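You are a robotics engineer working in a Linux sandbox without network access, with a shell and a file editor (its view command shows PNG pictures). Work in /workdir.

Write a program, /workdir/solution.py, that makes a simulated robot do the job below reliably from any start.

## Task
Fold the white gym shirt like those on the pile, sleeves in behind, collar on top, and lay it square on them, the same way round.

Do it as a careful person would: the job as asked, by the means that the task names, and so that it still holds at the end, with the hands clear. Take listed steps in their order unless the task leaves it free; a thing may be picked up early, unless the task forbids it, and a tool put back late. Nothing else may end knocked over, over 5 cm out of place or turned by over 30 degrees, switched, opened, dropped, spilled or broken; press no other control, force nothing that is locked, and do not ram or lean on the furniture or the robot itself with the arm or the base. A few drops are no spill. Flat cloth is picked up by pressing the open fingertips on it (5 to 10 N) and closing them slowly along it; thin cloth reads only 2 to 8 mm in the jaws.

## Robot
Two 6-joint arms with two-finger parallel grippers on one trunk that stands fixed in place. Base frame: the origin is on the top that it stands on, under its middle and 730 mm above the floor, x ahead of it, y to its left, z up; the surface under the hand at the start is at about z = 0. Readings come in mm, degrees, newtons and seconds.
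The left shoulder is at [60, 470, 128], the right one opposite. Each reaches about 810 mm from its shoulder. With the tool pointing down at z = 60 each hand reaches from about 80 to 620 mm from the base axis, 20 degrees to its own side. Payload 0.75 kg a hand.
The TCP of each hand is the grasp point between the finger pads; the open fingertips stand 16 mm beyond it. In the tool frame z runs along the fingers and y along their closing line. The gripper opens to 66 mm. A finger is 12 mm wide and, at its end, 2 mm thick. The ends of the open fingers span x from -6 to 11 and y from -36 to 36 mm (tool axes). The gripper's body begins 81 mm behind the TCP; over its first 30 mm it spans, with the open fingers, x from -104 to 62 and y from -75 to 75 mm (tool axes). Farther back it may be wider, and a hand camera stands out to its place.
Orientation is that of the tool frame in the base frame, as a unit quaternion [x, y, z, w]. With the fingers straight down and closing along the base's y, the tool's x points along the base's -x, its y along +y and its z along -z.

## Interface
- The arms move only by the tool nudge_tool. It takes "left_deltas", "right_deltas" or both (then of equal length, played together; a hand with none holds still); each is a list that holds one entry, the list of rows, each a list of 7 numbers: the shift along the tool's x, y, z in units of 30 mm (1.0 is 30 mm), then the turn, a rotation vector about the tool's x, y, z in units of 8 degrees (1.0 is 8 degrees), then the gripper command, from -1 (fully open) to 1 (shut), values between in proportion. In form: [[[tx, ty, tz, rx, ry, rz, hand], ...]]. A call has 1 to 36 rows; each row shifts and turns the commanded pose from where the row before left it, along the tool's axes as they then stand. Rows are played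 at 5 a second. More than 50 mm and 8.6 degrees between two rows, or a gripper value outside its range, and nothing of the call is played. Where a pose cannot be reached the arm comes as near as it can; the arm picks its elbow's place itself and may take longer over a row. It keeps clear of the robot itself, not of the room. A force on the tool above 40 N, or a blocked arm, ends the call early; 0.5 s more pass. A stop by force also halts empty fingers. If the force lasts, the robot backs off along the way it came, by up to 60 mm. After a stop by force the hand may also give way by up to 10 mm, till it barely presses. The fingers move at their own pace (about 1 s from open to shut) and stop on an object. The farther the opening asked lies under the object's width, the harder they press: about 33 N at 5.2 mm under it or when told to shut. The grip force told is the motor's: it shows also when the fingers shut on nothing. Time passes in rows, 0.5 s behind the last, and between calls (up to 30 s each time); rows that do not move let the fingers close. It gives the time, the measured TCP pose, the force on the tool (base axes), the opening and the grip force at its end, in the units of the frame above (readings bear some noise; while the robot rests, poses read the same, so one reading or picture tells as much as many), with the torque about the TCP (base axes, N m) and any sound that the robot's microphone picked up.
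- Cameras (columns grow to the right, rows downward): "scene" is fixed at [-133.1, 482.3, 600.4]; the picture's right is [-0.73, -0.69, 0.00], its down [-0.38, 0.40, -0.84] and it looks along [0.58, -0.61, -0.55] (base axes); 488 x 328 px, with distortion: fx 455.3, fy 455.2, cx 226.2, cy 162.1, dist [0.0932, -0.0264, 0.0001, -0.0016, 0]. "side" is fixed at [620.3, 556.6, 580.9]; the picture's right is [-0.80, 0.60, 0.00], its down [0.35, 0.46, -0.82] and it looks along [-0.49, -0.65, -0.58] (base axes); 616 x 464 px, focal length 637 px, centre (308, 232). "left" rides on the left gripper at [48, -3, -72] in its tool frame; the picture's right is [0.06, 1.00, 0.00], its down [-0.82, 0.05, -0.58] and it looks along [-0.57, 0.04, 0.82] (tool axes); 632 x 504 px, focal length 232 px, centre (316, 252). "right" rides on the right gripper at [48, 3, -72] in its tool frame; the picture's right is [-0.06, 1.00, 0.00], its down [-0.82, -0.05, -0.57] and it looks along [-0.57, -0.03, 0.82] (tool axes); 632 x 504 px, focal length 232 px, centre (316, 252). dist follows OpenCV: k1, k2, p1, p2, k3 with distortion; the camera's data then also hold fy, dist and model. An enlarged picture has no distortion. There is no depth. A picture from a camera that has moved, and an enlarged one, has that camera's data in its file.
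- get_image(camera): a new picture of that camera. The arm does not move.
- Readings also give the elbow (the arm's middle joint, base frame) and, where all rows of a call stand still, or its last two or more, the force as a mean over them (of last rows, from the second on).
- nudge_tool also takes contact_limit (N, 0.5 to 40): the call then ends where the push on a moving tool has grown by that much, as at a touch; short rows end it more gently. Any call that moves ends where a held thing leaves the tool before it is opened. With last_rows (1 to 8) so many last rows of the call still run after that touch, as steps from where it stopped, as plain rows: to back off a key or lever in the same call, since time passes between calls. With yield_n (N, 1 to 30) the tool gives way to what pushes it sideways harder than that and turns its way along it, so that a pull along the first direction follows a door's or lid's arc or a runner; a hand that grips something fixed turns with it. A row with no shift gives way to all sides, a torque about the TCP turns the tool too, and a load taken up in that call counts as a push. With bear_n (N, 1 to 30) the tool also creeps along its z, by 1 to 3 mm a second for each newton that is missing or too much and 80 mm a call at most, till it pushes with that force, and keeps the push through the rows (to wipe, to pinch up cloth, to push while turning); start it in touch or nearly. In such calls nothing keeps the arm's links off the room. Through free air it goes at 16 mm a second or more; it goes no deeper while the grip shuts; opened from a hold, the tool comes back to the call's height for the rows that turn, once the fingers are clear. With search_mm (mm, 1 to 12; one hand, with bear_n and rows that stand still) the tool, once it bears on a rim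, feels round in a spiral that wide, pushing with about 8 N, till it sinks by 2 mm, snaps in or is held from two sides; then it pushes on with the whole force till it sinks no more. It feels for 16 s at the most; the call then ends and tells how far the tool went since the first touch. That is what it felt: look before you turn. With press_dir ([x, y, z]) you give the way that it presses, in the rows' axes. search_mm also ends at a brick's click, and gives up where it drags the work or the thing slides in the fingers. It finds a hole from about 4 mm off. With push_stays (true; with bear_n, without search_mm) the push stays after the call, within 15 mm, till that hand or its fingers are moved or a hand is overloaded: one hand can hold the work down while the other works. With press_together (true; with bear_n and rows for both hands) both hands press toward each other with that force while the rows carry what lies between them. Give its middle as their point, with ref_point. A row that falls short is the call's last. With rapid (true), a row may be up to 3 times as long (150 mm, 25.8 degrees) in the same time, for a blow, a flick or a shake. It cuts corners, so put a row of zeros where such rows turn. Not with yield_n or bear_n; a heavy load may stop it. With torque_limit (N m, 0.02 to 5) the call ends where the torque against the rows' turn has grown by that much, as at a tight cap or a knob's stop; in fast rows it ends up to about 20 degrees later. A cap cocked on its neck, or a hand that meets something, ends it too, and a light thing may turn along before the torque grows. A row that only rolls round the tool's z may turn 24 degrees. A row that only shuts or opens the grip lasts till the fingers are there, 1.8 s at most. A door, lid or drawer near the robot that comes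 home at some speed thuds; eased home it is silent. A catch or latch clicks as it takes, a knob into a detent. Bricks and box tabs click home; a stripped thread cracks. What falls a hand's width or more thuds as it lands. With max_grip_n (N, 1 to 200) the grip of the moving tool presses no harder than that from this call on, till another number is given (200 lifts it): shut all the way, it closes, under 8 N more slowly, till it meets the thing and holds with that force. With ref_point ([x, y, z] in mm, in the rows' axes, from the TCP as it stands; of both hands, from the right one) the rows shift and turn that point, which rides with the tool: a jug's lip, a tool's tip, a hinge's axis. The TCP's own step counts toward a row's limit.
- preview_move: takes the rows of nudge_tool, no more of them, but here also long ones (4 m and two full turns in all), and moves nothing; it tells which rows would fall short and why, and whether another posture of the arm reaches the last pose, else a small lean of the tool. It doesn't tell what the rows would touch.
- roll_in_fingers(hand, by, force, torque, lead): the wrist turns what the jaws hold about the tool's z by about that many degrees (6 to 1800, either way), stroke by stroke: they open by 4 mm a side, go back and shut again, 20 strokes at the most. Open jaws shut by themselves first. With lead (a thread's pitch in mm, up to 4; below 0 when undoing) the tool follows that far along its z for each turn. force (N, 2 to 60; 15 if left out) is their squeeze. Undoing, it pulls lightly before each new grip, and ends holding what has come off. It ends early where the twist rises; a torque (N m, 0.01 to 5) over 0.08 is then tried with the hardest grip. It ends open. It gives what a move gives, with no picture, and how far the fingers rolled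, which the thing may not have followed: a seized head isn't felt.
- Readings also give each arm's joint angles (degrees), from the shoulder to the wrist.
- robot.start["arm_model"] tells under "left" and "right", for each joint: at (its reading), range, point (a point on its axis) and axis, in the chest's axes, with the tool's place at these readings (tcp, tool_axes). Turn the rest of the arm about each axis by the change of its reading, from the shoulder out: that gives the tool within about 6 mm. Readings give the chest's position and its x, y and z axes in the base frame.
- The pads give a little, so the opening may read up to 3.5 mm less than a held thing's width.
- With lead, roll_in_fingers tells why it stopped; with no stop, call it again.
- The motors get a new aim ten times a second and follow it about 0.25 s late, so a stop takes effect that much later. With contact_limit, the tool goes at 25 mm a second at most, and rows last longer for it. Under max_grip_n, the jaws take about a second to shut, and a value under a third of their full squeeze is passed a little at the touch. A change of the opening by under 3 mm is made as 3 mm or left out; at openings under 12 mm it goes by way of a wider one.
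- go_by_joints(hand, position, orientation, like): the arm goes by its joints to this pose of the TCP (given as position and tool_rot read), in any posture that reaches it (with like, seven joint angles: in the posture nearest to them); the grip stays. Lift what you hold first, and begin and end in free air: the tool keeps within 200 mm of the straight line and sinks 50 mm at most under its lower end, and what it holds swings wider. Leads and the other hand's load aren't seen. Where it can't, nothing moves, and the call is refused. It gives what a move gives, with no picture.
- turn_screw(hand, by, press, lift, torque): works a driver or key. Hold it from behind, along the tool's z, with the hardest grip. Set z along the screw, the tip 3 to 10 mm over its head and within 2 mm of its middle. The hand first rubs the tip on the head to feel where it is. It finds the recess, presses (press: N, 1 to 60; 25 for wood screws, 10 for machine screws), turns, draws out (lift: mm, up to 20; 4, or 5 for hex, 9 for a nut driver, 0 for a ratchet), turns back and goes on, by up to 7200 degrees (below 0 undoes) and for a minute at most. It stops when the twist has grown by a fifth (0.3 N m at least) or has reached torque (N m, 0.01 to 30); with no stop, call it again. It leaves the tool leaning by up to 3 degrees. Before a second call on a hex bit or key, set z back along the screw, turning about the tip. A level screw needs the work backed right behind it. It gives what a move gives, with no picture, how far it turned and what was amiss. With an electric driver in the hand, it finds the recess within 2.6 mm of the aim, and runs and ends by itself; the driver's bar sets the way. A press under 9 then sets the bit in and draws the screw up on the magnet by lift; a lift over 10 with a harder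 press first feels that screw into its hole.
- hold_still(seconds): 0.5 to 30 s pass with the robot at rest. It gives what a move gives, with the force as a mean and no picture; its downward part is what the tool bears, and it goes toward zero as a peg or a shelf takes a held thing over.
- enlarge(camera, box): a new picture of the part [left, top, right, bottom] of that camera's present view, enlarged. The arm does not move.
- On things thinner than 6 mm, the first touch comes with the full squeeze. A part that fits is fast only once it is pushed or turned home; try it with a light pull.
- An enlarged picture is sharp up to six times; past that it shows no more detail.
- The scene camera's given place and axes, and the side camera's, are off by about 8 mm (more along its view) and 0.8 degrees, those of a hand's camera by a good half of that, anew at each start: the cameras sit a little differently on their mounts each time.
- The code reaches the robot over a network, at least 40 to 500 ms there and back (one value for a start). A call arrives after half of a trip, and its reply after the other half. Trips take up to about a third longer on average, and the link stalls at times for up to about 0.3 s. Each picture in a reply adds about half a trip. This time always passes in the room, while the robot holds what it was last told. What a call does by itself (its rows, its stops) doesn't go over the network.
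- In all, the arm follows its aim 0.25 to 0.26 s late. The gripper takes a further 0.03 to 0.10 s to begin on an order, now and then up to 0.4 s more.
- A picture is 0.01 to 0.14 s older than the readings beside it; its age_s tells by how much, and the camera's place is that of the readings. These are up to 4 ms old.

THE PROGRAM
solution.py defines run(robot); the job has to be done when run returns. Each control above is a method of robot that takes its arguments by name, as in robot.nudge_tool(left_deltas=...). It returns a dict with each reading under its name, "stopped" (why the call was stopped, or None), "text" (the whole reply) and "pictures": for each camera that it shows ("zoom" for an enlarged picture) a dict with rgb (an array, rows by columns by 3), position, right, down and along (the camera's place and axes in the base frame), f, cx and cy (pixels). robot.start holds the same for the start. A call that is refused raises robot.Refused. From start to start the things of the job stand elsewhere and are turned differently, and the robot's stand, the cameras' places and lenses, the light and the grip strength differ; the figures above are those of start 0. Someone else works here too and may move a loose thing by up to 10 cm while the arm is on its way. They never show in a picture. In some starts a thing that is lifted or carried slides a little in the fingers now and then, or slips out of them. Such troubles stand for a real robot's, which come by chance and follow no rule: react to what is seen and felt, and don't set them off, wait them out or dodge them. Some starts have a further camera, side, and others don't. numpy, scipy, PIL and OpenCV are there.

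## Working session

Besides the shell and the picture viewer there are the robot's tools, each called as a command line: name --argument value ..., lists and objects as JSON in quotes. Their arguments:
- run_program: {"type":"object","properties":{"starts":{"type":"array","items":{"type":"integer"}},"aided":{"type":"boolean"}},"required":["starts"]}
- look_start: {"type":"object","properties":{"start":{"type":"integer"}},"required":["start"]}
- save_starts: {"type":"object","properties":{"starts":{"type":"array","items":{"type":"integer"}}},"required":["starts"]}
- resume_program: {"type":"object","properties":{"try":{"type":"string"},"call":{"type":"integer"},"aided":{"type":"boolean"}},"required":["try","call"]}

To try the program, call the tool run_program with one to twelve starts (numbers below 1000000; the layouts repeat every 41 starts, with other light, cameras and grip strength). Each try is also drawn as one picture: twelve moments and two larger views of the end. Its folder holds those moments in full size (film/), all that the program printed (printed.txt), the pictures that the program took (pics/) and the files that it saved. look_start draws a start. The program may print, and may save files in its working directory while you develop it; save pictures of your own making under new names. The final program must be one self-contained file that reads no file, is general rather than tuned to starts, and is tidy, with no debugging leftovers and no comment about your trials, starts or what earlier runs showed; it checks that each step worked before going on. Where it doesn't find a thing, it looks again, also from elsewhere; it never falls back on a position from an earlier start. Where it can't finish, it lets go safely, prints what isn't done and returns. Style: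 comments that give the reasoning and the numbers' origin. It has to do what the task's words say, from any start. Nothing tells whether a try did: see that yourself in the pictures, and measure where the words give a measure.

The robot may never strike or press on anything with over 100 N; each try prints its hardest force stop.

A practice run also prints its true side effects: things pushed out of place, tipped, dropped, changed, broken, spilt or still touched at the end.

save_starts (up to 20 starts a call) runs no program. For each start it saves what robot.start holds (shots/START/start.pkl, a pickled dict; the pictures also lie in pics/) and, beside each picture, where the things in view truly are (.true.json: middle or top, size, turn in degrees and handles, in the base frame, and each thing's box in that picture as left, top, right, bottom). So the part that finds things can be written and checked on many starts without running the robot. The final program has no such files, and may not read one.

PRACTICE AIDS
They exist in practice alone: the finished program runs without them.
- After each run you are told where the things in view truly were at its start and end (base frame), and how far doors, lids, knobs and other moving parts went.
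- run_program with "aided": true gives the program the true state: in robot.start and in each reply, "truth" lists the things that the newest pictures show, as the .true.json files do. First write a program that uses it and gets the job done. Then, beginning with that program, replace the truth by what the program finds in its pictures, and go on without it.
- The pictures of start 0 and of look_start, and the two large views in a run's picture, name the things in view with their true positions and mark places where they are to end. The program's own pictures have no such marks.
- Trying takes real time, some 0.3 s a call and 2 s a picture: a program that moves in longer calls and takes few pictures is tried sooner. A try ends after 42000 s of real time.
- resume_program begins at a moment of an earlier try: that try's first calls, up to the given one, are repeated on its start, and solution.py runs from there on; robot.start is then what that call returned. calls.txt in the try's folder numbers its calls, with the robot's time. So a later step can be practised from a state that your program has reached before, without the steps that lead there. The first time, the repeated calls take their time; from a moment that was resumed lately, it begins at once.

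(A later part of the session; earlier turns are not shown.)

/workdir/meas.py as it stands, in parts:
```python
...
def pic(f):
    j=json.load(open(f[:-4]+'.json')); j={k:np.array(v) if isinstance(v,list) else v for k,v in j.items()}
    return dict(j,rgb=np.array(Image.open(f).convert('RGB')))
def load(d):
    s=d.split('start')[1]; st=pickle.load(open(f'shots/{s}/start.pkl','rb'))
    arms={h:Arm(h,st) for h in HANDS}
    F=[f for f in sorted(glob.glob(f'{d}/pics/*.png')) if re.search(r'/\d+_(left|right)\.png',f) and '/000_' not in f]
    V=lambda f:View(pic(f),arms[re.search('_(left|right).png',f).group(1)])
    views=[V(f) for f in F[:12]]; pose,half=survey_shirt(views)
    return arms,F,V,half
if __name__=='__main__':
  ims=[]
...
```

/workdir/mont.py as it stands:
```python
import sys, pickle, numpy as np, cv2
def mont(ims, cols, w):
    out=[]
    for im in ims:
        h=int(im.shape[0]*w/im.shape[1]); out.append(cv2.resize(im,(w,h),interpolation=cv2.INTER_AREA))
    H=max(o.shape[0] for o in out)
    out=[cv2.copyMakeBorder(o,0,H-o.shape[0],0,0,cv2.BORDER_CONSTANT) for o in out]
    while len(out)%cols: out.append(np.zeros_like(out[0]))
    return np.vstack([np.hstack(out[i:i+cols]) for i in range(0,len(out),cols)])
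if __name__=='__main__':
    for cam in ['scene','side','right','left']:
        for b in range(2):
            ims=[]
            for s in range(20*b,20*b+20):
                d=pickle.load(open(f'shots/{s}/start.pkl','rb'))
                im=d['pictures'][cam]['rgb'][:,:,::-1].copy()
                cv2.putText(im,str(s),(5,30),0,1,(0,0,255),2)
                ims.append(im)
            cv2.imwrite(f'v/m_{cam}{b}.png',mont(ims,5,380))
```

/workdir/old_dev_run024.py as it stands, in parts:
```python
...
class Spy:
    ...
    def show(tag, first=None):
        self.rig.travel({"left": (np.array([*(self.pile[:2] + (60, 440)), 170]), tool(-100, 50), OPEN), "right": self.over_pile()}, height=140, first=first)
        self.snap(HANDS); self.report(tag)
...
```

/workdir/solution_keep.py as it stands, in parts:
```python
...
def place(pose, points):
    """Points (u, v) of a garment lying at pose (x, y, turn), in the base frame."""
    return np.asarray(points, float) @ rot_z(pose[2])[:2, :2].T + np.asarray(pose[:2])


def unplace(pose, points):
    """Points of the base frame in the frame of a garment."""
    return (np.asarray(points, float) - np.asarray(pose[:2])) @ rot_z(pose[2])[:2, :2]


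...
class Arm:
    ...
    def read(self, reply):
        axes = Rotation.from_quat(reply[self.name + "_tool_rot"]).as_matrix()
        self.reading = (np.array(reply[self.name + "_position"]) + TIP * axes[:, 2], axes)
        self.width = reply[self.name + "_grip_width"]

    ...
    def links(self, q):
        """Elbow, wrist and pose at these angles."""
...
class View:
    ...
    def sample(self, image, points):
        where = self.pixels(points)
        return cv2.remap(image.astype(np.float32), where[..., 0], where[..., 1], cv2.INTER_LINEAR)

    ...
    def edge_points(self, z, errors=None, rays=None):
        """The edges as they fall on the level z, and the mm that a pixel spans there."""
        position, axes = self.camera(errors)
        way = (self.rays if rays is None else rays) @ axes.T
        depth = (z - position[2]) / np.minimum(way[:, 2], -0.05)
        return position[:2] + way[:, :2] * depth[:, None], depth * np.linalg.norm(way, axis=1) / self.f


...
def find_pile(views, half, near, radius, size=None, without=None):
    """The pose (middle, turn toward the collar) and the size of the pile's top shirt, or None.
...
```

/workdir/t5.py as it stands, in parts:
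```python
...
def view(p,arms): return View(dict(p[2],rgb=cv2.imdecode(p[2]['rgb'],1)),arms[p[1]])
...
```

```bash
cd /workdir && sed -n 854,1180p solution.py; ls runs/070_start16827/pics | tail -24; ls runs/070_start16827; cat tx.sh; cat seq.py; cat mock.py | head -60
```

```text
def view_step(arm, centre, swing=0.0, yaw=None, height=250.0):
    """Where a hand looks at a point of the table from its own side, over its fingers.

    The camera sees freely from 12 degrees behind the fingers' line to 34 ahead of it."""
    out = np.asarray(centre[:2]) - arm.shoulder[:2]
    yaw = (bearing(out) if yaw is None else yaw) + swing
    back = np.clip(np.linalg.norm(out) - 230, 60, 190)
    while True:
        tip = at_height(centre - back * heading(yaw), height)
        lean = np.clip(np.degrees(np.arctan2(back + 60, height + 80)) - 20, 0, 35)
        if arm.slack(tip, tool(yaw, lean)) > 3 or back > 400:
            return tip, tool(yaw, lean), OPEN
        back += 15


# ---------------------------------------------------------------- the job

# Fingertips, yaw and lean for the first pictures: they cover the table from several sides, and
# move every joint enough to tell its error.
SURVEY = [{"left": ((230, 260, 330), -30, 12), "right": ((250, -320, 330), 0, 0)},
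          {"left": ((380, 330, 280), -90, 10), "right": ((330, -230, 320), -80, 0)},
          {"left": ((320, 300, 320), 50, 5), "right": ((300, -350, 300), 60, 8)},
          {"left": ((400, 330, 250), -20, 10), "right": ((230, -130, 330), 30, 15)},
          {"left": ((190, 350, 220), -60, 0), "right": ((380, -60, 200), 90, 12)},
          {"left": ((330, 170, 170), -10, 5), "right": ((260, -140, 190), 30, 10)}]
REST = {"left": ((300, 330, 220), -30, 10), "right": ((300, -330, 260), 30, 5)}

HOVER = 10.0        # pressing begins this far over the cloth, which covers the arm's errors
PRESS_ROWS = 5      # at 16 mm/s, or 3 mm a row, the hand closes that gap and bears within these rows
PINCH_N = 7.0       # the middle of the 5 to 10 N at which cloth is picked up
HELD = 0.7          # cloth reads 2 mm or more in the jaws, less under a pull; empty jaws read 0
# Per attempt at a pinch: how much further out the outer finger starts, and the least that the jaws
# must then read. A mere edge, under 2 mm, may pull out, so it only does as the last resort.
ATTEMPTS = ((0.0, 2.0), (6.0, 2.0), (12.0, 1.5))

# A side is turned over in a full arc, the fingers rolling with it so that the pinched bit lies flat.
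SIDE_ARC = Arc(jaws=42.0, dip=4.0, skew=20.0, rise=0.9, rows=12, roll=35.0, low=14.0, spread=0.0, sweep=0.0)
# The upper half goes over in a flatter arc, which keeps the sleeves from falling out. The hands
# part to hold the collar taut, and swing toward the side whose sleeve lies on top.
COLLAR_ARC = Arc(jaws=40.0, dip=3.0, skew=11.0, rise=0.58, rows=14, roll=0.0, low=24.0, spread=22.0, sweep=5.0)
COLLAR_BITE = 28.0

GAP = 30.0          # between the pile and the folded shirt before it is drawn on: room for a finger
BITE = 24.0         # the inner finger stands this far inside the fold, so that both halves are caught
# The pinched end goes over the pile this high, for its corners hang up to 65 mm, and cloth that is
# bent sharply round the pile's rim drags the pile along.
PULL_Z = 108.0
LEG = 30.0          # after each such way the pile is checked
SLACK = 0.6         # the way that the hanging end needs to lie down straight, per mm of its height
STEER = 0.5         # degrees that the pinch is turned per mm that the collar trails aside
SWERVE = 0.7        # mm that the hand keeps to the other side per degree that the tail is turned
BACK = 14.0         # the hand goes back this far as it sets down, which lays the pinched bit flat
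SQUARE = 25.0       # how near to the pile's edges the shirt has to lie


def open_hand(tip, yaw, lean):
    return np.array(tip, float), tool(yaw, lean), OPEN


class Job:
    """What is known of the shirt and the pile, and the steps of the work."""

    def __init__(self, robot):
        self.robot, self.rig = robot, Rig(robot)
        self.arms = self.rig.arms
        self.table = self.views = None
        self.pose = self.half = None            # of the shirt: where it lies, and half its open outline
        self.sides, self.end = [None, None], (0.0, 0.0)     # its folds, as folded_outline takes them
        self.package = None                     # its length and width once it is folded in half
        self.pile = self.size = None            # pose, length and width of the pile's top shirt
        self.pile_seen = None                   # the last view of its bare top, and its pose then
        self.drawn = 0.0                        # how far the pile has been drawn toward the robot
        self.looked_twice = False

    @property
    def radius(self):
        """Of the shirt's edges: half its thickness, which grows with each fold."""
        return 12.0 if self.package is not None else CLOTH_Z + 2.5 * sum(side is not None for side in self.sides)

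    def persist(self, step, *args):
        """Does a step, beginning it again where the shirt was moved meanwhile or slipped from a hand."""
        for attempts_left in range(4, -1, -1):
            try:
                return step(*args)
            except Again as again:
                if not attempts_left:
                    raise Trouble(again) from None

    # ------------------------------------------------------------ looking

    def snap(self, hands):
        return [View(self.robot.get_image(camera=h)["pictures"][h], self.arms[h]) for h in hands]

    def survey(self):
        """Finds the table, the shirt and the pile; failing that, it looks again from other sides."""
        for swing in (0, 20, -20):
            views = []
            for stop in SURVEY:
                self.rig.travel({h: open_hand(tip, yaw + swing, lean) for h, (tip, yaw, lean) in stop.items()})
                views += self.snap(HANDS)
            shirt = survey_shirt(views)
            if shirt is not None:
                self.pose, self.half = shirt
                self.table = Table(views, [arm.shoulder for arm in self.arms.values()])
                pile = find_pile(views, self.half, self.arms["right"].shoulder[:2], 600,
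                                 without=self.covered() | ~self.table.top)
                if pile is not None:
                    self.size = pile[1]
                    self.set_pile(pile[0])
                    return
            for arm in self.arms.values():
                arm.errors = np.zeros(12)
        raise Trouble("the open shirt and the pile are not both seen")

    def outline(self):
        if self.package is not None:
            return pile_outline(self.half, *self.package)
        return folded_outline(self.half, self.sides, self.end)

    def covered(self):
        """The cells of the plan that the shirt takes up."""
        return ndimage.binary_dilation(plan_mask(place(self.pose, self.outline())), iterations=2)

    def middle(self):
        outline = self.outline()
        return place(self.pose, (outline.min(0) + outline.max(0)) / 2)

    def measure(self, loose):
        """Fits the shirt's pose and folds to the views; the folds named in loose may be well off.

        Returns whether edges bear out more than half of the outline in view."""
        def give(fold):
            return [20.0 if fold in loose else 3.0] * 2

        if self.package is not None:
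            values, borne = fit_outline(self.views, lambda p: place(p, pile_outline(self.half, *p[3:])),
                                        np.r_[self.pose, self.package], np.r_[30.0, 30, 10, give("half")],
                                        self.radius, (25, 16, 10, 8, 7), self.radius)
            if borne > 0.5:
                self.pose, self.package = values[:3], values[3:]
            return borne > 0.5

        def unpack(p):
            return [None if side is None else p[5 + 2 * k:][:2] for k, side in enumerate(self.sides)], p[3:5]

        guess = np.concatenate([self.pose, self.end] + [(0, 0) if side is None else side for side in self.sides])
        values, borne = fit_outline(self.views, lambda p: place(p, folded_outline(self.half, *unpack(p))), guess,
                                    np.r_[30.0, 30, 10, give("hem"), give(0), give(1)],
                                    self.radius, (25, 16, 10, 7, 6), self.radius)
        if borne > 0.5:
            self.pose, (self.sides, self.end) = values[:3], unpack(values)
        return borne > 0.5

    def look(self, first=None, loose=(), hands=HANDS, yaw=None):
        """Finds the shirt anew: where it should be, else round about, else from other sides."""
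        self.views = []
        for swing in (0, 25, -25):
            self.rig.travel({h: view_step(self.arms[h], self.middle(), swing * (1 if h == "right" else -1), yaw)
                             for h in hands}, first=first)
            first = None
            self.views += self.snap(hands)
            if self.measure(loose):
                return
            expected = self.pose
            self.pose, _ = search(self.views, self.outline(), self.radius, self.pose[2] + np.arange(-40, 41, 5),
                                  self.middle(), MOVED, self.table.height > 0)
            if self.measure(loose):
                return
            self.pose = expected
        raise Trouble("the shirt does not lie as it should")

    def offsets(self, points, radius):
        """How far points of the shirt lie from where they are taken to be, each seen by the hand over it.

        More than the 20 mm that the arms' errors explain means that the shirt has been moved: it is
        then found anew. If that does not settle it, the view from afar is trusted."""
        shifts = {}
        for hand, point in points.items():
            spot = place(self.pose, point)
            pose, borne = fit_outline(self.snap([hand]), lambda p: place(p, self.outline()), self.pose,
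                                      np.array([10.0, 10, 1]), self.radius, (12, 8, 5, 4), self.radius, (spot, radius))
            if borne > 0.5 and np.linalg.norm(place(pose, point) - spot) < 20:
                shifts[hand] = place(pose, point) - spot
        self.looked_twice = len(shifts) < len(points) and not self.looked_twice
        if self.looked_twice:
            self.look(hands=list(points))
            raise Again("the shirt does not stay where it is seen")
        return {hand: shifts.get(hand, np.zeros(2)) for hand in points}

    def over_pile(self):
        """From here the right hand's camera looks straight down on the pile."""
        steps = [open_hand(at_height(self.pile[:2] + 10 * heading(yaw), 290), yaw, -5)
                 for yaw in self.pile[2] + np.array([90, -90])]
        return min(steps, key=lambda step: strain(self.arms["right"], self.table, [step]))

    def look_at_pile(self):
        """Finds the pile anew, for it may have been moved meanwhile."""
        views = []
        for step in [self.over_pile()] + [view_step(self.arms["right"], self.pile[:2], swing) for swing in (25, -25)]:
            self.rig.travel({"right": step})
            views += self.snap(["right"])
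            found = find_pile(views, self.half, self.pile, MOVED, self.size, self.covered())
            if found is not None:
                self.set_pile(found[0])
                self.pile_seen = (views[0], self.pile)
                return
        raise Trouble("the pile is no longer seen")

    def set_pile(self, pose):
        self.pile = pose
        self.table.set_pile(place(pose, pile_outline(self.half, *self.size)))

    def overhang(self, view, side, z, most, percentile=50):
        """How far white on the level z reaches past a side of the pile, or None where no edge is seen.

        The sides count from the collar's end round to the left."""
        frame = (*self.pile[:2], self.pile[2] + 90 * side)
        points = unplace(frame, view.edge_points(z)[0])
        out = unplace(frame, view.edge_points(z, rays=view.rays + view.outward)[0]) - points
        past = points[:, 0] - self.size[side % 2] / 2
        facing = ((out[:, 0] > abs(out[:, 1])) & (past > -60) & (past < most)
                  & (abs(points[:, 1]) < self.size[1 - side % 2] / 2 - 10))
        return float(np.percentile(past[facing], percentile)) if facing.sum() > 10 else None

    # ------------------------------------------------------------ handling

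    def press(self, steps, force):
        """Sets the fingertips down on the steps, from a little above, till they bear with this force."""
        self.rig.play({h: line(self.rig.step(h), backed(step, HOVER), 3) for h, step in steps.items()})
        # Friction may leave a hand well above that, and thick cloth has to be pressed flat first.
        gap = max(self.arms[h].pose[0][2] - step[0][2] for h, step in steps.items())
        rows = PRESS_ROWS + int((max(gap - HOVER, 0) + self.radius) / 3)
        for _ in range(4):
            self.rig.play({h: [self.rig.step(h)] * rows for h in steps}, bear_n=force)
            if all(self.arms[h].pose[0][2] < step[0][2] + 5 for h, step in steps.items()):
                return

    def stroke(self, tracks, force):
        """Presses the fingertips on the first step of each track and draws them along it; returns the way up."""
        self.press({h: track[0] for h, track in tracks.items()}, force)
        self.rig.play({h: [(at_height(tip, self.arms[h].pose[0][2]), axes, opening) for tip, axes, opening in track[1:]]
                       for h, track in tracks.items()}, bear_n=force)
        return {h: line(self.rig.step(h), backed(self.rig.step(h), 70), 2) for h in tracks}

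    def drag(self, path, contacts, opening, force, yaw=None):
        """Slides the shirt along a path under fingertips that press on it, then looks at it.

        Two hands part by 14 mm on the way, so that the cloth between them stays taut."""
        middle = np.mean(list(contacts.values()), axis=0)
        tracks = {h: drag_track(self.arms[h], path, spot, 7 * (spot - middle) / (np.linalg.norm(spot - middle) + 1e-6),
                                self.radius, opening) for h, spot in contacts.items()}
        self.rig.travel({h: backed(track[0], ABOVE) for h, track in tracks.items()})
        self.offsets(contacts, 180)
        up = self.stroke(tracks, force)
        self.pose = path[-1]
        self.look(up, hands=list(contacts), yaw=yaw)

    def slide(self, turn, needs, best, aside):
        """Takes the shirt, flat on the table, to where the next fold is in reach.

        The hands press near the points in best, at most aside from the shirt's middle line."""
        for _ in range(2):
            outline = self.outline()
            goal = plan_spot(self.table, outline, self.pose, turn, needs)
            if goal is None:
                return
            # Layers roll under the fingertips: a turn falls short by 0.5 % for each mm of the edges' radius.
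            over = goal[2] + 0.005 * self.radius * wrap(goal[2] - self.pose[2])
            middle = unplace(self.pose, self.middle())
            goal = np.array([*place((*place(goal, middle), over), -middle), over])
            path = plan_path(self.table, outline, self.pose, goal)
            spots = np.array([spot for spot in product(np.arange(35, 450, 10.0), np.arange(-aside, aside + 1, 10.0))
                              if cv2.pointPolygonTest(outline.astype(np.float32), spot, True) > 28])
            contacts = {h: plan_contact(self.arms[h], path, best[h], spots) for h in HANDS}
            self.drag(path, contacts, 20.0, 5.0)

    def nip(self, steps, outward, least):
        """Presses the open fingers on the steps and shuts them; returns the hands that caught too little.

        The inner finger stands still while the outer one sweeps the edge up to it, for a finger
        that moved on the cloth would pull the whole shirt along."""
        self.press(steps, PINCH_N)
        tracks = {}
        for hand in steps:
            tip, axes, opening = self.rig.step(hand)
            shut = (tip - across(axes, outward) * opening / 2 * (1, 1, -1), axes, 0.0)
            tracks[hand] = line(self.rig.step(hand), shut, 4) + [shut] * 2
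        self.rig.play(tracks, bear_n=PINCH_N)
        missed = [h for h in steps if self.arms[h].width < least]
        if missed:
            self.rig.play(self.release(missed))
        return missed

    def pinch(self, grips, axes, outward, jaws, correct=(1, 1), floor=0.0):
        """Pinches up the cloth just outside the grips (points of the shirt, which lies on the level floor).

        correct tells whether a last look from close by corrects the aim along the jaws' way and across it."""
        hands, shifts, frame = list(grips), None, (0, 0, outward)
        for further, least in ATTEMPTS:
            steps = {}
            for h in hands:
                out = across(axes[h], outward) * (jaws + further) / 2
                spot = place(self.pose, grips[h]) + out[:2] - heading(outward) * further / 2
                z = floor + max(self.radius - abs(out[2]), abs(out[2]))
                steps[h] = (at_height(spot, z), axes[h], jaws + further)
            self.rig.travel({h: backed(steps[h], ABOVE) for h in hands}, height=floor + (30 if further else 80))
            if any(correct):
                shifts = shifts or self.offsets(grips, 100)
                for h in hands:
                    steps[h][0][:2] += place(frame, unplace(frame, shifts[h]) * correct)
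            # A thin bite of the folded shirt holds its outermost layer alone, which furls when it is pulled.
            hands = self.nip(steps, outward, least + (0.0 if self.package is None else 0.6))
            if not hands:
                return
        self.look(self.release(grips), hands=list(grips))
        raise Slipped("the cloth cannot be pinched")

    def release(self, hands, opening=26.0):
        """Tracks that open the jaws and draw the fingers out from the cloth."""
        tracks = {}
        for hand in hands:
            opened = (*self.rig.step(hand)[:2], opening)
            tracks[hand] = [opened] + line(opened, backed(opened, 55), 3)
        return tracks

110_right.json
110_right.png
112_right.json
112_right.png
120_right.json
120_right.png
122_right.json
122_right.png
124_right.json
124_right.png
127_right.json
127_right.png
129_right.json
129_right.png
131_right.json
131_right.png
133_right.json
133_right.png
135_right.json
135_right.png
142_right.json
142_right.png
155_right.json
155_right.png
calls.txt
film
film.png
pics
printed.txt
solution.py
#!/bin/bash
# tx.sh 'dict(...)' [script] [states]
cd /workdir; (echo "X=$1; print(X)"; cat ${2:-t_a.py}) > t_.py; python3 rb.py t_.py ${3:-039:40007:90 039:211732:93}
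# seq.py RUN a+b : clean builds: right-hand pictures from the collar fold on (crops)
import sys,glob,cv2,numpy as np
rows=[]
for s in sys.argv[2].split('+'):
    F=sorted(glob.glob(f'runs/{sys.argv[1]}_start{s}/pics/*.png')); F=[f for f in F if 'left' in f or 'right' in f]
    L=[f for f in F if 'left' in f]; n=int(L[-2].split('/')[-1][:3])
    pick=[L[-4],L[-2],L[-1]]+[[f for f in F if 'right' in f and int(f.split('/')[-1][:3])>n][k] for k in (0,1,3,-1)]
    row=[]
    for f in pick:
        im=cv2.imread(f).astype(float); im=np.clip(im*235/np.percentile(im,97),0,255)/255; im=(255*im**1.6).astype(np.uint8)[10:260,190:440].copy()
        cv2.putText(im,s+':'+f.split('/')[-1][:5],(3,14),0,0.45,(0,255,255),1); row.append(im)
    rows.append(np.hstack(row))
cv2.imwrite('v/show.png',np.vstack(rows))
# kinematic dry run of the job on surveyed layouts
import sys,pickle,time,io,contextlib
exec(''.join(open(f).read() for f in ('p1_core.py','p2_vision.py','p3_plan.py','p4_job.py')))
np.set_printoptions(precision=0,suppress=True,linewidth=200)
SV=pickle.load(open('v/survey.pkl','rb'))
import glob,json
for n in range(40):
    if n in SV: continue
    th={}
    for f in glob.glob(f'shots/{n}/pics/*.true.json'):
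        for t in json.load(open(f))['things']: th[(t['name'],tuple(t['centre']))]=t
    t=[t for t in th.values() if 'neck' in t][0]; oc=np.array(t['own_corners'])[:,:2]; o=(oc[0]+oc[1])/2
    p=max((t for t in th.values() if t['name'].startswith('folded')),key=lambda t:t['centre'][2]); bk=[t for t in th.values() if 'basket' in t['name']][0]['centre']
    top=plan_mask(np.array([(-60,-560),(735,-560),(735,660),(-60,660.)])); fx=np.where(top,0,600.)
    fx[plan_mask(np.array([(-100,-55),(100,-55),(100,55),(-100,55.)])+bk[:2])]=80; fx[np.linalg.norm(PLAN_POINTS,axis=2)<55]=600
    for y in (470,-470): fx[np.linalg.norm(PLAN_POINTS-(60,y),axis=2)<110]=80
    SV[n]=(np.r_[o,bearing((oc[2]+oc[3])/2-o)],T_SHIRT,np.r_[p['centre'][:2],p['yaw']+90],np.array([221,180.]),fx,top,None)
SVT=plan_mask(np.array([(-60,-560),(735,-560),(735,660),(-60,660.)]))[:,100].sum()
class Bot:
    class Refused(Exception): pass
    def __init__(s,st):
        s.start=dict(st); s.p={h:(np.array(st[h+'_position'],float),Rotation.from_quat(st[h+'_tool_rot']).as_matrix()) for h in HANDS}; s.t=0; s.arms={h:Arm(h,st) for h in HANDS}; s.job=None
    def preview_move(s,right_deltas):
        p,R=s.p['right']; bad=False; assert len(right_deltas[0])<=36
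        for r in right_deltas[0]:
            r=np.array(r); p,R=(p+R@r[:3]*30,R@cv2.Rodrigues(np.radians(r[3:6]*8))[0]); t=p+16*R[:,2]
            o=t[:2]-(60,-470); d=np.linalg.norm(o); o=o/d; tilt=np.degrees(np.arcsin(R[:2,2]@o)); rad=min(abs(R[:2,1]@o)*1.3,1)
            lim=np.interp(t[2],(15,60),[rad*np.interp(tilt,(-20,-10,0,15,30),a)+(1-rad)*np.interp(tilt,(-20,-10,0,15,30),b) for a,b in (((147,158,169,205,229),(114,124,137,175,213)),((143,147,156,170,193),(118,118,123,131,157)))])
            bad|=d<lim
        s.t+=.3
        return {'text':'fall short' if bad else 'ok'}
    def nudge_tool(s,**kw):
        rows={h:kw[h+'_deltas'][0] for h in HANDS if h+'_deltas' in kw}; n=len(next(iter(rows.values()))); assert n<=36 and all(len(r)==n for r in rows.values())
        sl={h:99 for h in HANDS}; gap=999; hg=999; head=999; post=999
        for k in range(n):
            for h,r in rows.items():
                r=np.array(r[k]); assert np.linalg.norm(r[:3])*30<=50*(1+2*('rapid' in kw)) and np.linalg.norm(r[3:6])*8<=8.6*(1+2*('rapid' in kw)),(h,k,r)
                p,R=s.p[h]; s.p[h]=(p+R@r[:3]*30,R@cv2.Rodrigues(np.radians(r[3:6]*8))[0])
            T={h:(s.p[h][0]+16*s.p[h][1][:,2],s.p[h][1]) for h in HANDS}
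            for h in rows:
                sl[h]=min(sl[h],s.arms[h].slack(*T[h]))
                if s.job.table is not None: head=min(head,s.job.table.headroom(*T[h]))
                post=min(post,np.linalg.norm(s.arms[h].spine(T[h])[:,:2],axis=1).min())
            gap=min(gap,np.linalg.norm(s.arms['left'].spine(T['left'])[:,None]-s.arms['right'].spine(T['right']),axis=2).min()); hg=min(hg,hand_gap(T['left'],T['right']))
        s.t+=n*.2+.8
        bad=min(sl.values())<0 or gap<170 or hg<0 or head<-30 or post<110
        if bad or V: print('   %s call rows %d slack %.0f %.0f gap %.0f handgap %.0f head %.0f post %.0f t=%.0f'%('!!' if bad else '  ',n,sl['left'],sl['right'],gap,hg,head,post,s.t))
        if 'bear_n' in kw:
            for h in rows: p,R=s.p[h]; s.p[h]=(p+R[:,2]*(p[2]+16*R[2,2]-2-abs(R[2,1])*max(0,(1-rows[h][-1][6])*16.5))/-R[2,2],R)
        o={'stopped':None,'text':''}
        for h in HANDS: o.update({h+'_position':s.p[h][0],h+'_tool_rot':Rotation.from_matrix(s.p[h][1]).as_quat(),h+'_grip_width':3.})
        return o
def survey(self):
    for stop in SURVEY: self.rig.travel({h: (np.array(tip, float), tool(yaw, lean), OPEN) for h, (tip, yaw, lean) in stop.items()})
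    self.pose,self.half,self.pile,self.size,fixed,top,_=SV[s]
    fixed=np.where(~top&(PLAN_POINTS[...,0]<680),1.,fixed)
    fixed=fixed.copy()
    bk=[t for f in glob.glob(f'shots/{s}/pics/*.true.json') for t in json.load(open(f))['things'] if 'basket' in t['name']][0]['centre']; far=bk[0]+438
    if top[:,100].sum()==SVT: top=plan_mask(np.array([(-60,-620),(far,-620),(far,660),(-60,660.)])); fixed=np.where((fixed==80)|(PLAN_POINTS[...,0]<200)&(fixed==600),fixed,np.where(top,0,np.where(PLAN_POINTS[...,0]>far-60,600.,1.)))
    self.table=Table.__new__(Table); self.table.far=far; self.table.fixed=fixed; self.table.top=top; self.table.set_pile(place(self.pile, pile_outline(self.half, *self.size)))
```

```bash
cd /workdir && cat > sh.py <<'EOF'
# sh.py DIR : what shortfall saw
import sys
exec(open('meas.py').read().split("if __name__")[0])
d=sys.argv[1]
arms,F,V,half=load(d); R=[f for f in F if 'right' in f]
print([f[-13:-10] for f in R])
def overhang(pile,size,view,side,z,most,percentile=50):
    frame = (*pile[:2], pile[2] + 90 * side)
    points = unplace(frame, view.edge_points(z)[0])
    out = unplace(frame, view.edge_points(z, rays=view.rays + view.outward)[0]) - points
    past = points[:, 0] - size[side % 2] / 2
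    facing = ((out[:, 0] > abs(out[:, 1])) & (past > -60) & (past < most) & (abs(points[:, 1]) < size[1 - side % 2] / 2 - 10))
    return (float(np.percentile(past[facing], percentile)) if facing.sum() > 10 else None), np.c_[past[facing],points[facing,1]]
views=[V(f) for f in F[:12]]
last=V(R[-1]); near=arms['right'].links(last.angles)[2][0][:2]
p0,size=find_pile(views,half,near,60); print('survey pile',p0,size)
B=[f for f in R[6:-5] if np.linalg.norm(pic(f)['position']-pic(R[-1])['position'])<45]; print(B)
pile,_=find_pile([V(B[-1])],half,p0,160,size); print('pile',pile)
ims=[]
for f in [B[-1]]+R[-2:]:
    v=V(f); s=0
    for _ in range(2):
        z=np.interp(s,(10,70),(54,12)); s,pts=overhang(pile,size,v,0,z,260,90)
    print(f[-13:],'short',s,[overhang(pile,size,v,k,54,150,90)[0] for k in range(4)],'near',overhang(pile,size,v,2,34,150)[0])
    if f==R[-2]: print(np.round(pts[np.argsort(pts[:,1])]).astype(int).tolist())
    g=np.stack(np.meshgrid(np.arange(200,-200,-.7),np.arange(150,-150,-.7),indexing='ij'),-1)
    P=np.dstack([place(pile,g),np.full(g.shape[:2],54)])
    im=v.sample(pic(f)['rgb'],P); im=np.clip(im*235./np.percentile(im,97),0,255).astype(np.uint8)[...,::-1].copy()
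    px=lambda u,w:(int((150-w)/.7),int((200-u)/.7))
    cv2.rectangle(im,px(size[0]/2,size[1]/2),px(-size[0]/2,-size[1]/2),(0,200,0),1)
    for u,w in unplace(pile,v.edge_points(54)[0]): cv2.circle(im,px(u,w),1,(0,0,255),-1)
    ims.append(im)
cv2.imwrite('v/show.png',np.hstack(ims))
EOF
python3 sh.py runs/070_start16827
```

```text
['003', '007', '011', '014', '018', '021', '025', '032', '036', '046', '049', '060', '062', '066', '073', '076', '087', '095', '099', '101', '107', '110', '112', '120', '122', '124', '127', '129', '131', '133', '135', '142', '155']
survey pile [ 143.26261662 -263.76646377   -7.90974928] [222.23092247 182.25370714]
['runs/070_start16827/pics/062_right.png', 'runs/070_start16827/pics/099_right.png', 'runs/070_start16827/pics/110_right.png']
pile [ 143.57727509 -258.55998689   -8.31960704]
110_right.png short 258.124748739631 [-9.839884236382991, -6.110192732265903, -4.155143616627537, -1.0978144001981747] near 0.9164081933781603
142_right.png short 2.783817157626965 [2.783817157626965, 6.011926552396193, 15.251889824479495, 0.8765871194093506] near 21.880415894835522
[[-10, -80], [-9, -78], [-9, -75], [-8, -72], [-7, -70], [-6, -67], [-5, -64], [-4, -61], [-3, -59], [-1, -56], [2, -53], [6, -50], [9, -47], [8, -45], [5, -43], [2, -40], [1, -37], [0, -34], [-1, -31], [-1, -28], [-1, -25], [-1, -21], [-2, -18], [-4, -14], [-6, -11], [-7, -8], [-7, -4], [-7, -1], [-7, 3], [-7, 6], [-7, 10], [-7, 14], [-7, 17], [-6, 21], [-6, 25], [-5, 29], [-4, 33], [-3, 36], [-2, 40], [2, 44], [4, 48], [2, 53], [-1, 56], [-5, 60], [-6, 63], [-9, 68], [-10, 72], [-11, 76], [-11, 81]]
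155_right.png short -10.148321995051234 [-10.148321995051234, 3.844881787562353, 36.44586979034461, 11.243155920048835] near 40.9597836190534
```

View /workdir/v/show.png

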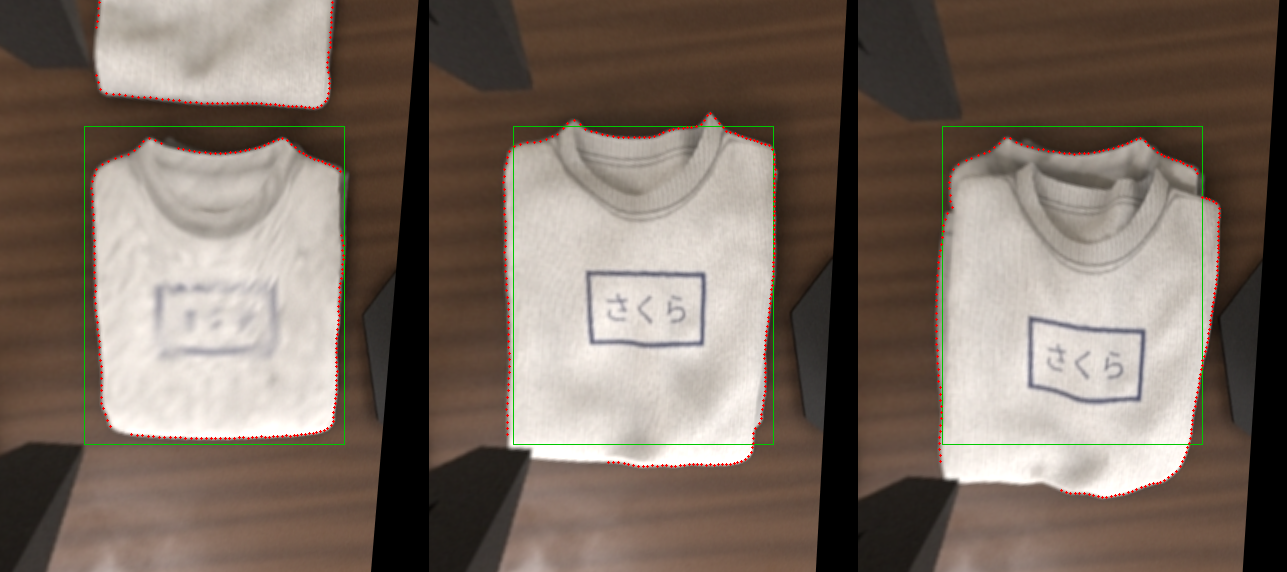

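```bash
cd /workdir && paste <(cut -c1-34 runs/070_start186406/calls.txt | awk '{printf "%-32s\n",$0}') <(cut -c1-34 runs/070_start957945/calls.txt) | sed -n 60,125p; cat rb.py; cat dev.py | head -70; sed -n 226,316p solution.py
```

```text
60 90.7 s get_image             	60 85.7 s get_image
61 93.1 s nudge_tool            	61 88.3 s nudge_tool
62 93.2 s get_image             	62 88.3 s get_image
63 93.5 s get_image             	63 88.5 s get_image
64 94.9 s nudge_tool            	64 89.7 s nudge_tool
65 97.0 s nudge_tool            	65 91.7 s nudge_tool
66 98.8 s nudge_tool            	66 93.5 s nudge_tool
67 102.1 s nudge_tool           	67 96.5 s nudge_tool
68 103.2 s nudge_tool           	68 97.5 s nudge_tool
69 107.0 s nudge_tool           	69 100.9 s nudge_tool
70 107.1 s get_image            	70 101.0 s get_image
71 107.3 s get_image            	71 101.1 s get_image
72 109.9 s nudge_tool           	72 103.5 s nudge_tool
73 111.3 s nudge_tool           	73 104.7 s nudge_tool
74 113.7 s nudge_tool           	74 107.1 s nudge_tool
75 115.2 s nudge_tool           	75 108.5 s nudge_tool
76 118.1 s nudge_tool           	76 111.5 s nudge_tool
77 118.2 s get_image            	77 111.6 s get_image
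78 118.5 s get_image            	78 111.8 s get_image
79 121.0 s nudge_tool           	79 113.7 s nudge_tool
80 122.1 s nudge_tool           	80 114.7 s nudge_tool
81 122.3 s get_image            	81 114.7 s get_image
82 125.5 s nudge_tool           	82 117.4 s nudge_tool
83 125.6 s get_image            	83 117.5 s get_image
84 127.0 s nudge_tool           	84 118.7 s nudge_tool
85 129.5 s nudge_tool           	85 121.1 s nudge_tool
86 133.7 s nudge_tool           	86 125.5 s nudge_tool
87 136.6 s nudge_tool           	87 128.4 s nudge_tool
88 136.8 s get_image            	88 128.5 s get_image
89 140.4 s nudge_tool           	89 132.0 s nudge_tool
90 140.5 s get_image            	90 132.1 s get_image
91 142.9 s nudge_tool           	91 134.4 s nudge_tool
92 143.1 s get_image            	92 134.4 s get_image
93 144.4 s nudge_tool           	93 135.7 s nudge_tool
94 146.9 s nudge_tool           	94 138.1 s nudge_tool
95 148.7 s nudge_tool           	95 139.9 s nudge_tool
96 150.0 s nudge_tool           	96 141.1 s nudge_tool
97 150.2 s preview_move         	97 141.1 s preview_move
98 151.2 s nudge_tool           	98 142.1 s nudge_tool
99 151.3 s get_image            	99 142.2 s get_image
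100 152.3 s nudge_tool          	100 143.2 s nudge_tool
101 152.5 s get_image           	101 143.3 s get_image
102 153.7 s nudge_tool          	102 144.4 s nudge_tool
103 153.8 s get_image           	103 144.4 s get_image
104 155.0 s nudge_tool          	104 145.5 s nudge_tool
105 155.1 s get_image           	105 145.6 s get_image
106 156.3 s nudge_tool          	106 146.6 s nudge_tool
107 156.4 s get_image           	107 146.7 s get_image
108 157.6 s nudge_tool          	108 147.8 s nudge_tool
109 157.8 s get_image           	109 147.8 s get_image
110 158.7 s nudge_tool          	110 148.9 s nudge_tool
111 158.9 s get_image           	111 149.0 s get_image
112 160.0 s nudge_tool          	112 150.1 s nudge_tool
113 160.2 s get_image           	113 150.1 s get_image
114 161.4 s nudge_tool          	114 151.3 s nudge_tool
115 162.2 s nudge_tool          	115 152.1 s nudge_tool
116 162.3 s preview_move        	116 152.1 s preview_move
117 162.5 s preview_move        	117 152.2 s preview_move
118 162.7 s preview_move        	118 156.0 s nudge_tool
119 162.8 s preview_move        	119 156.1 s get_image
120 164.6 s nudge_tool          	
121 165.8 s nudge_tool          	
122 167.9 s nudge_tool          	
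123 168.1 s get_image           	
# rb.py script.py RUN:START:CALL ...  -> solution.py that resumes with the job's state (that of the next picture) and runs test(job, start)
import sys,pickle,zlib,base64,os
parts=('p1_core.py','p2_vision.py','p3_plan.py','p4_job.py')
src=''.join(open(f).read() for f in parts); exec(src)
states={}
for a in sys.argv[2:]:
    run,s,n=a.split(':'); cache=f'v/st_{run}_{s}_{n}.pkl'
    if not os.path.exists(cache):
        st,err,pics=pickle.load(open(f'runs/{run}_start{s}/views.pkl','rb'))
        arms={h:Arm(h,st) for h in HANDS}
        for h in HANDS: arms[h].errors=err[h]
        views=[View(dict(p[2],rgb=cv2.imdecode(p[2]['rgb'],1)),arms[p[1]]) for p in pics[:12]]
        table=Table(views,[a.shoulder for a in arms.values()])
        J=[p for p in pics if p[0]>int(n)][0][3]; key=[p for p in pics if p[0]==int(n)][0][2]['position']
        st={k:v for k,v in st.items() if k not in('truth','text')}; st['pictures']={k:{a:(b.tolist() if hasattr(b,'tolist') else b) for a,b in p.items() if a!='rgb'} for k,p in st['pictures'].items()}
        pickle.dump((key,st,err,J,table.fixed,table.top,table.far),open(cache,'wb'))
    states[int(s)]=pickle.load(open(cache,'rb'))
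blob=base64.b64encode(zlib.compress(pickle.dumps(states))).decode()
src+=f'''
import pickle,zlib,base64
STATE=pickle.loads(zlib.decompress(base64.b64decode({blob!r})))
{open(sys.argv[1]).read()}
def run(robot):
    here=next(iter(robot.start['pictures'].values()))['position']
    s=min(STATE,key=lambda k:np.linalg.norm(STATE[k][0]-here)); _,st,err,J,fixed,top,far=STATE[s]; print('state',s)
    for p in st['pictures'].values():
        for k in ('position','right','down','along'): p[k]=np.array(p[k])
    robot.start=st; job=Job(robot); robot.job=job
    r=robot.hold_still(seconds=0.5)
    for h,a in job.arms.items(): a.errors=err[h]; a.read(r); a.opening=0.0 if a.width<12 else min(round(a.width),OPEN)
    for k,v in J.items(): setattr(job,k,v)
    job.table=Table.__new__(Table); job.table.fixed=fixed; job.table.top=top; job.table.far=far
    job.set_pile(job.pile)
    try: test(job,s)
    except Trouble as t: print('Not done:',t)
'''+open('dev.py').read().replace("pickle.dump((robot.start,","pickle.dump((spy.start,")
open('solution.py','w').write(src)

# ---------------------------------------------------------------- DEV ONLY
import pickle, time, contextlib, traceback
np.set_printoptions(precision=1, suppress=True, linewidth=200)
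class Spy:
    def __init__(s, robot):
        s._r = robot; s.start = robot.start; s.Refused = robot.Refused; s.n = 0; s.pics = []; s.t = 0; s.w0 = time.time(); s.truth = robot.start.get('truth')
    def __getattr__(s, name):
        if name == 'job': raise AttributeError
        def call(**kw):
            w = time.time(); r = getattr(s._r, name)(**kw); s.n += 1
            if r.get('truth'): s.truth = r['truth']
            if name in ('get_image', 'enlarge'):
                p = next(iter(r['pictures'].values())); j = getattr(s, 'job', None)
                s.pics.append((s.n, kw['camera'], dict(p, rgb=cv2.imencode('.png', p['rgb'])[1]), {k: np.copy(getattr(j, k)) if k != 'sides' else list(j.sides) for k in ('pose', 'sides', 'end', 'pile', 'size', 'half', 'package') if getattr(j, k, None) is not None}, [t for t in s.truth or [] if 'neck' in t]))
                t = s.pics[-1][-1]
                print('  #%d pic %s' % (s.n, kw['camera']), *([np.array(t[0]['own_corners']).round().astype(int).tolist(), t[0]['neck'], t[0].get('top_z')] if t and kw['camera'] == 'right' else [])); return r
            hs = [h for h in HANDS if h + '_deltas' in kw]
            print('  #%d %s rows=%d %s t=%.1f (+%.1f) wall=%.0f' % (s.n, name, len(kw[hs[0] + '_deltas'][0]) if hs else 0,
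                  {k: v for k, v in kw.items() if 'deltas' not in k}, r.get('t', 0), r.get('t', 0) - s.t, time.time() - s.w0),
                  *[l for l in r['text'].split('\n') if l.split(':')[0] not in r or l.startswith('stopped')])
            s.t = r.get('t', s.t); s.last = r
            return r
        return call
_call0 = Rig._call
def _call(self, told, options):
    ok = _call0(self, told, options); r = self.robot.last
    for h in told:
        a = self.arms[h]
        print('      %s tip %s err %s rot %s F %s w %.1f' % (h[0], a.pose[0], a.reading[0] - told[h][-1][0], turn_vector(a.reading[1] @ told[h][-1][1].T), np.array(r[h + '_ft_force']), a.width))
    return ok
Rig._call = _call
def report(self, tag):
    for t in getattr(self.robot, 'truth', None) or []:
        if 'neck' in t:
            print('R', tag, 'shirt c', unplace(self.pile, t['centre'][:2]).round(), t['centre'][2], 'corners', [[*unplace(self.pile, c[:2]).round().astype(int).tolist(), int(c[2])] for c in t['corners']], 'top', t['top_z'], 'neck', unplace(self.pile, t['neck'][:2]).round(), t['neck'][2])
        elif 'folded' in t['name']:
            print('R', tag, 'pile', t['centre'][2], unplace(self.pile, t['centre'][:2]).round(), 'turn %.1f' % wrap(t['yaw'] + 90 - self.pile[2]))
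Job.report = report
TEST = {}
def dev_show(self):
    self.rig.travel({"left": (np.array([*(self.pile[:2] + (60, 440)), 170]), tool(-100, 50), OPEN), "right": self.over_pile()}, height=140)
    self.snap(HANDS); self.report('end')
_fin = Job.finish
def _finish(self):
    try: _fin(self)
    finally: dev_show(self)
Job.finish = _finish
_pinch = Job.pinch
def _pinch2(self, grips, *a, **k):
    _pinch(self, grips, *a, **k); self.npinch = getattr(self, 'npinch', 0) + 1
    if TEST.get('lose', (0,))[0] == self.npinch:      # practice of the recovery: one hand lets go at once
        h = TEST['lose'][1]; self.rig.play(self.release([h]))
Job.pinch = _pinch2
_turn = Job.turn_in
def _turn2(self, k, grips, correct):
    if TEST.get('only') and TEST['only'][0] == k and len(grips) == 2: h = TEST.pop('only')[1]; grips = {h: grips[h]}
    _turn(self, k, grips, correct)
Job.turn_in = _turn2
_snap = Job.snap
def _snap2(self, hands):
    v = _snap(self, hands); a = self.arms['right']
    if TEST.get('drop') is not None and self.package is not None and a.opening == 0 and unplace(self.pile, a.pose[0][:2])[0] < TEST['drop']:
        TEST.pop('drop'); print('TEST drop'); s = self.rig.step('right')
        self.rig.play({'right': [(*s[:2], 20.0)] * 2 + [(s[0] + 15 * UP, s[1], 20.0)]}); self.rig.play({'right': [(s[0] + 15 * UP, s[1], 0.0)]})
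    return v
Job.snap = _snap2
_run = run
def run(robot):
    with open('log.txt', 'w', buffering=1) as f, contextlib.redirect_stdout(f):


class Rig:
    """Moves the two arms along tracks of steps (fingertips, axes, opening), in true coordinates.

    Friction stops a hand several mm short of its command. Each call counts its rows from where the
    hand is read to be, so that lag cancels in a call that goes on the way the last one ended."""

    def __init__(self, robot):
        self.robot = robot
        self.arms = {name: Arm(name, robot.start) for name in HANDS}

    def step(self, hand):
        """The step at which a hand stands."""
        return (*self.arms[hand].pose, self.arms[hand].opening)

    def play(self, tracks, **options):
        """Plays the tracks together; returns whether they ran to their end."""
        count = max(map(len, tracks.values()))
        told = {h: [(*self.arms[h].reading, self.arms[h].opening)] for h in tracks}
        for k in range(count):
            goals = {h: self.arms[h].as_read(track[min(k, len(track) - 1)]) for h, track in tracks.items()}
            rows = int(np.ceil(max(effort(told[h][-1], goals[h]) for h in tracks)))
            for h in tracks:
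                told[h] += line(told[h][-1], goals[h], rows)
        count = max(map(len, told.values())) - 1
        return all(self._call({h: steps[k:k + MAX_ROWS + 1] for h, steps in told.items()}, options)
                   for k in range(0, count, MAX_ROWS))

    def _call(self, told, options):
        reply = self.robot.nudge_tool(**{h + "_deltas": rows_of(steps) for h, steps in told.items()}, **options)
        for h, arm in self.arms.items():
            arm.read(reply)
            if h in told:
                arm.opening = told[h][-1][2]
        return not reply["stopped"] and "out of reach" not in reply["text"]

    def allows(self, hand, steps):
        """Whether a hand can go through these steps without meeting the robot's own body."""
        arm = self.arms[hand]
        rows = rows_of([(*arm.reading, arm.opening)] + [arm.as_read(step) for step in steps])
        return "fall short" not in self.robot.preview_move(**{hand + "_deltas": rows})["text"]

    def route(self, hand, start, goal, height):
        """Corners of a way to goal: up, across by the joints (which is always in reach), down."""
        arm = self.arms[hand]

        def raised(step):
            tip = at_height(step[0], max(step[0][2], height))
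            while tip[2] > step[0][2] + 5 and arm.slack(tip, step[1]) < 0:
                tip[2] -= 5
            return tip, step[1], step[2]

        a, b = raised(start), raised(goal)
        qa, qb = arm.angles(*a[:2]), arm.angles(*b[:2])
        corners = [start, a]
        for share in np.linspace(0, 1, 13)[1:]:
            tip, axes = arm.links(qa + (qb - qa) * share)[2]
            floor = a[0][2] + (b[0][2] - a[0][2]) * share
            corners.append((at_height(tip, max(tip[2], min(floor, height))), axes, goal[2]))
        return corners + [goal]

    def travel(self, goals, height=TRAVEL_Z, first=None):
        """Takes the hands to their goals through free air, after the tracks in first.

        A move that is stopped is tried again from where it ended, higher up."""
        for raised in (0, 40, 80):
            if self.play(self._travel_tracks(goals, height + raised, None if raised else first)):
                return
        if any(np.linalg.norm(self.arms[h].pose[0] - goal[0]) > 40 for h, goal in goals.items()):
            raise Trouble("an arm does not get to where it is sent")

    def _travel_tracks(self, goals, height, first):
        first = {h: (first or {}).get(h, [self.step(h)]) for h in goals}
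        lead = max(map(len, first.values()))
        routes = {h: self.route(h, first[h][-1], goal, height) for h, goal in goals.items()}
        cost = {h: np.cumsum([0, *map(effort, r, r[1:])]) for h, r in routes.items()}
        rows = int(np.ceil(1.08 * max(c[-1] for c in cost.values()))) + 1
        tracks = {}
        for h, corners in routes.items():
            marks = np.interp(np.linspace(0, cost[h][-1], rows + 1)[1:], cost[h], np.arange(len(corners)))
            index = np.minimum(marks.astype(int), len(corners) - 2)
            tracks[h] = (first[h] + first[h][-1:] * (lead - len(first[h]))
                         + [between(corners[i], corners[i + 1], m - i) for i, m in zip(index, marks)])[lead == 1:]
        return tracks

# ---------------------------------------------------------------- pictures

# The plan view covers all that the arms can reach: x0, y0, cell size, cells along x and y.
PLAN_X, PLAN_Y, CELL, PLAN_SHAPE = -60.0, -720.0, 4.0, (225, 360)
PLAN_POINTS = np.stack(np.meshgrid(PLAN_X + CELL * np.arange(PLAN_SHAPE[0]),
```

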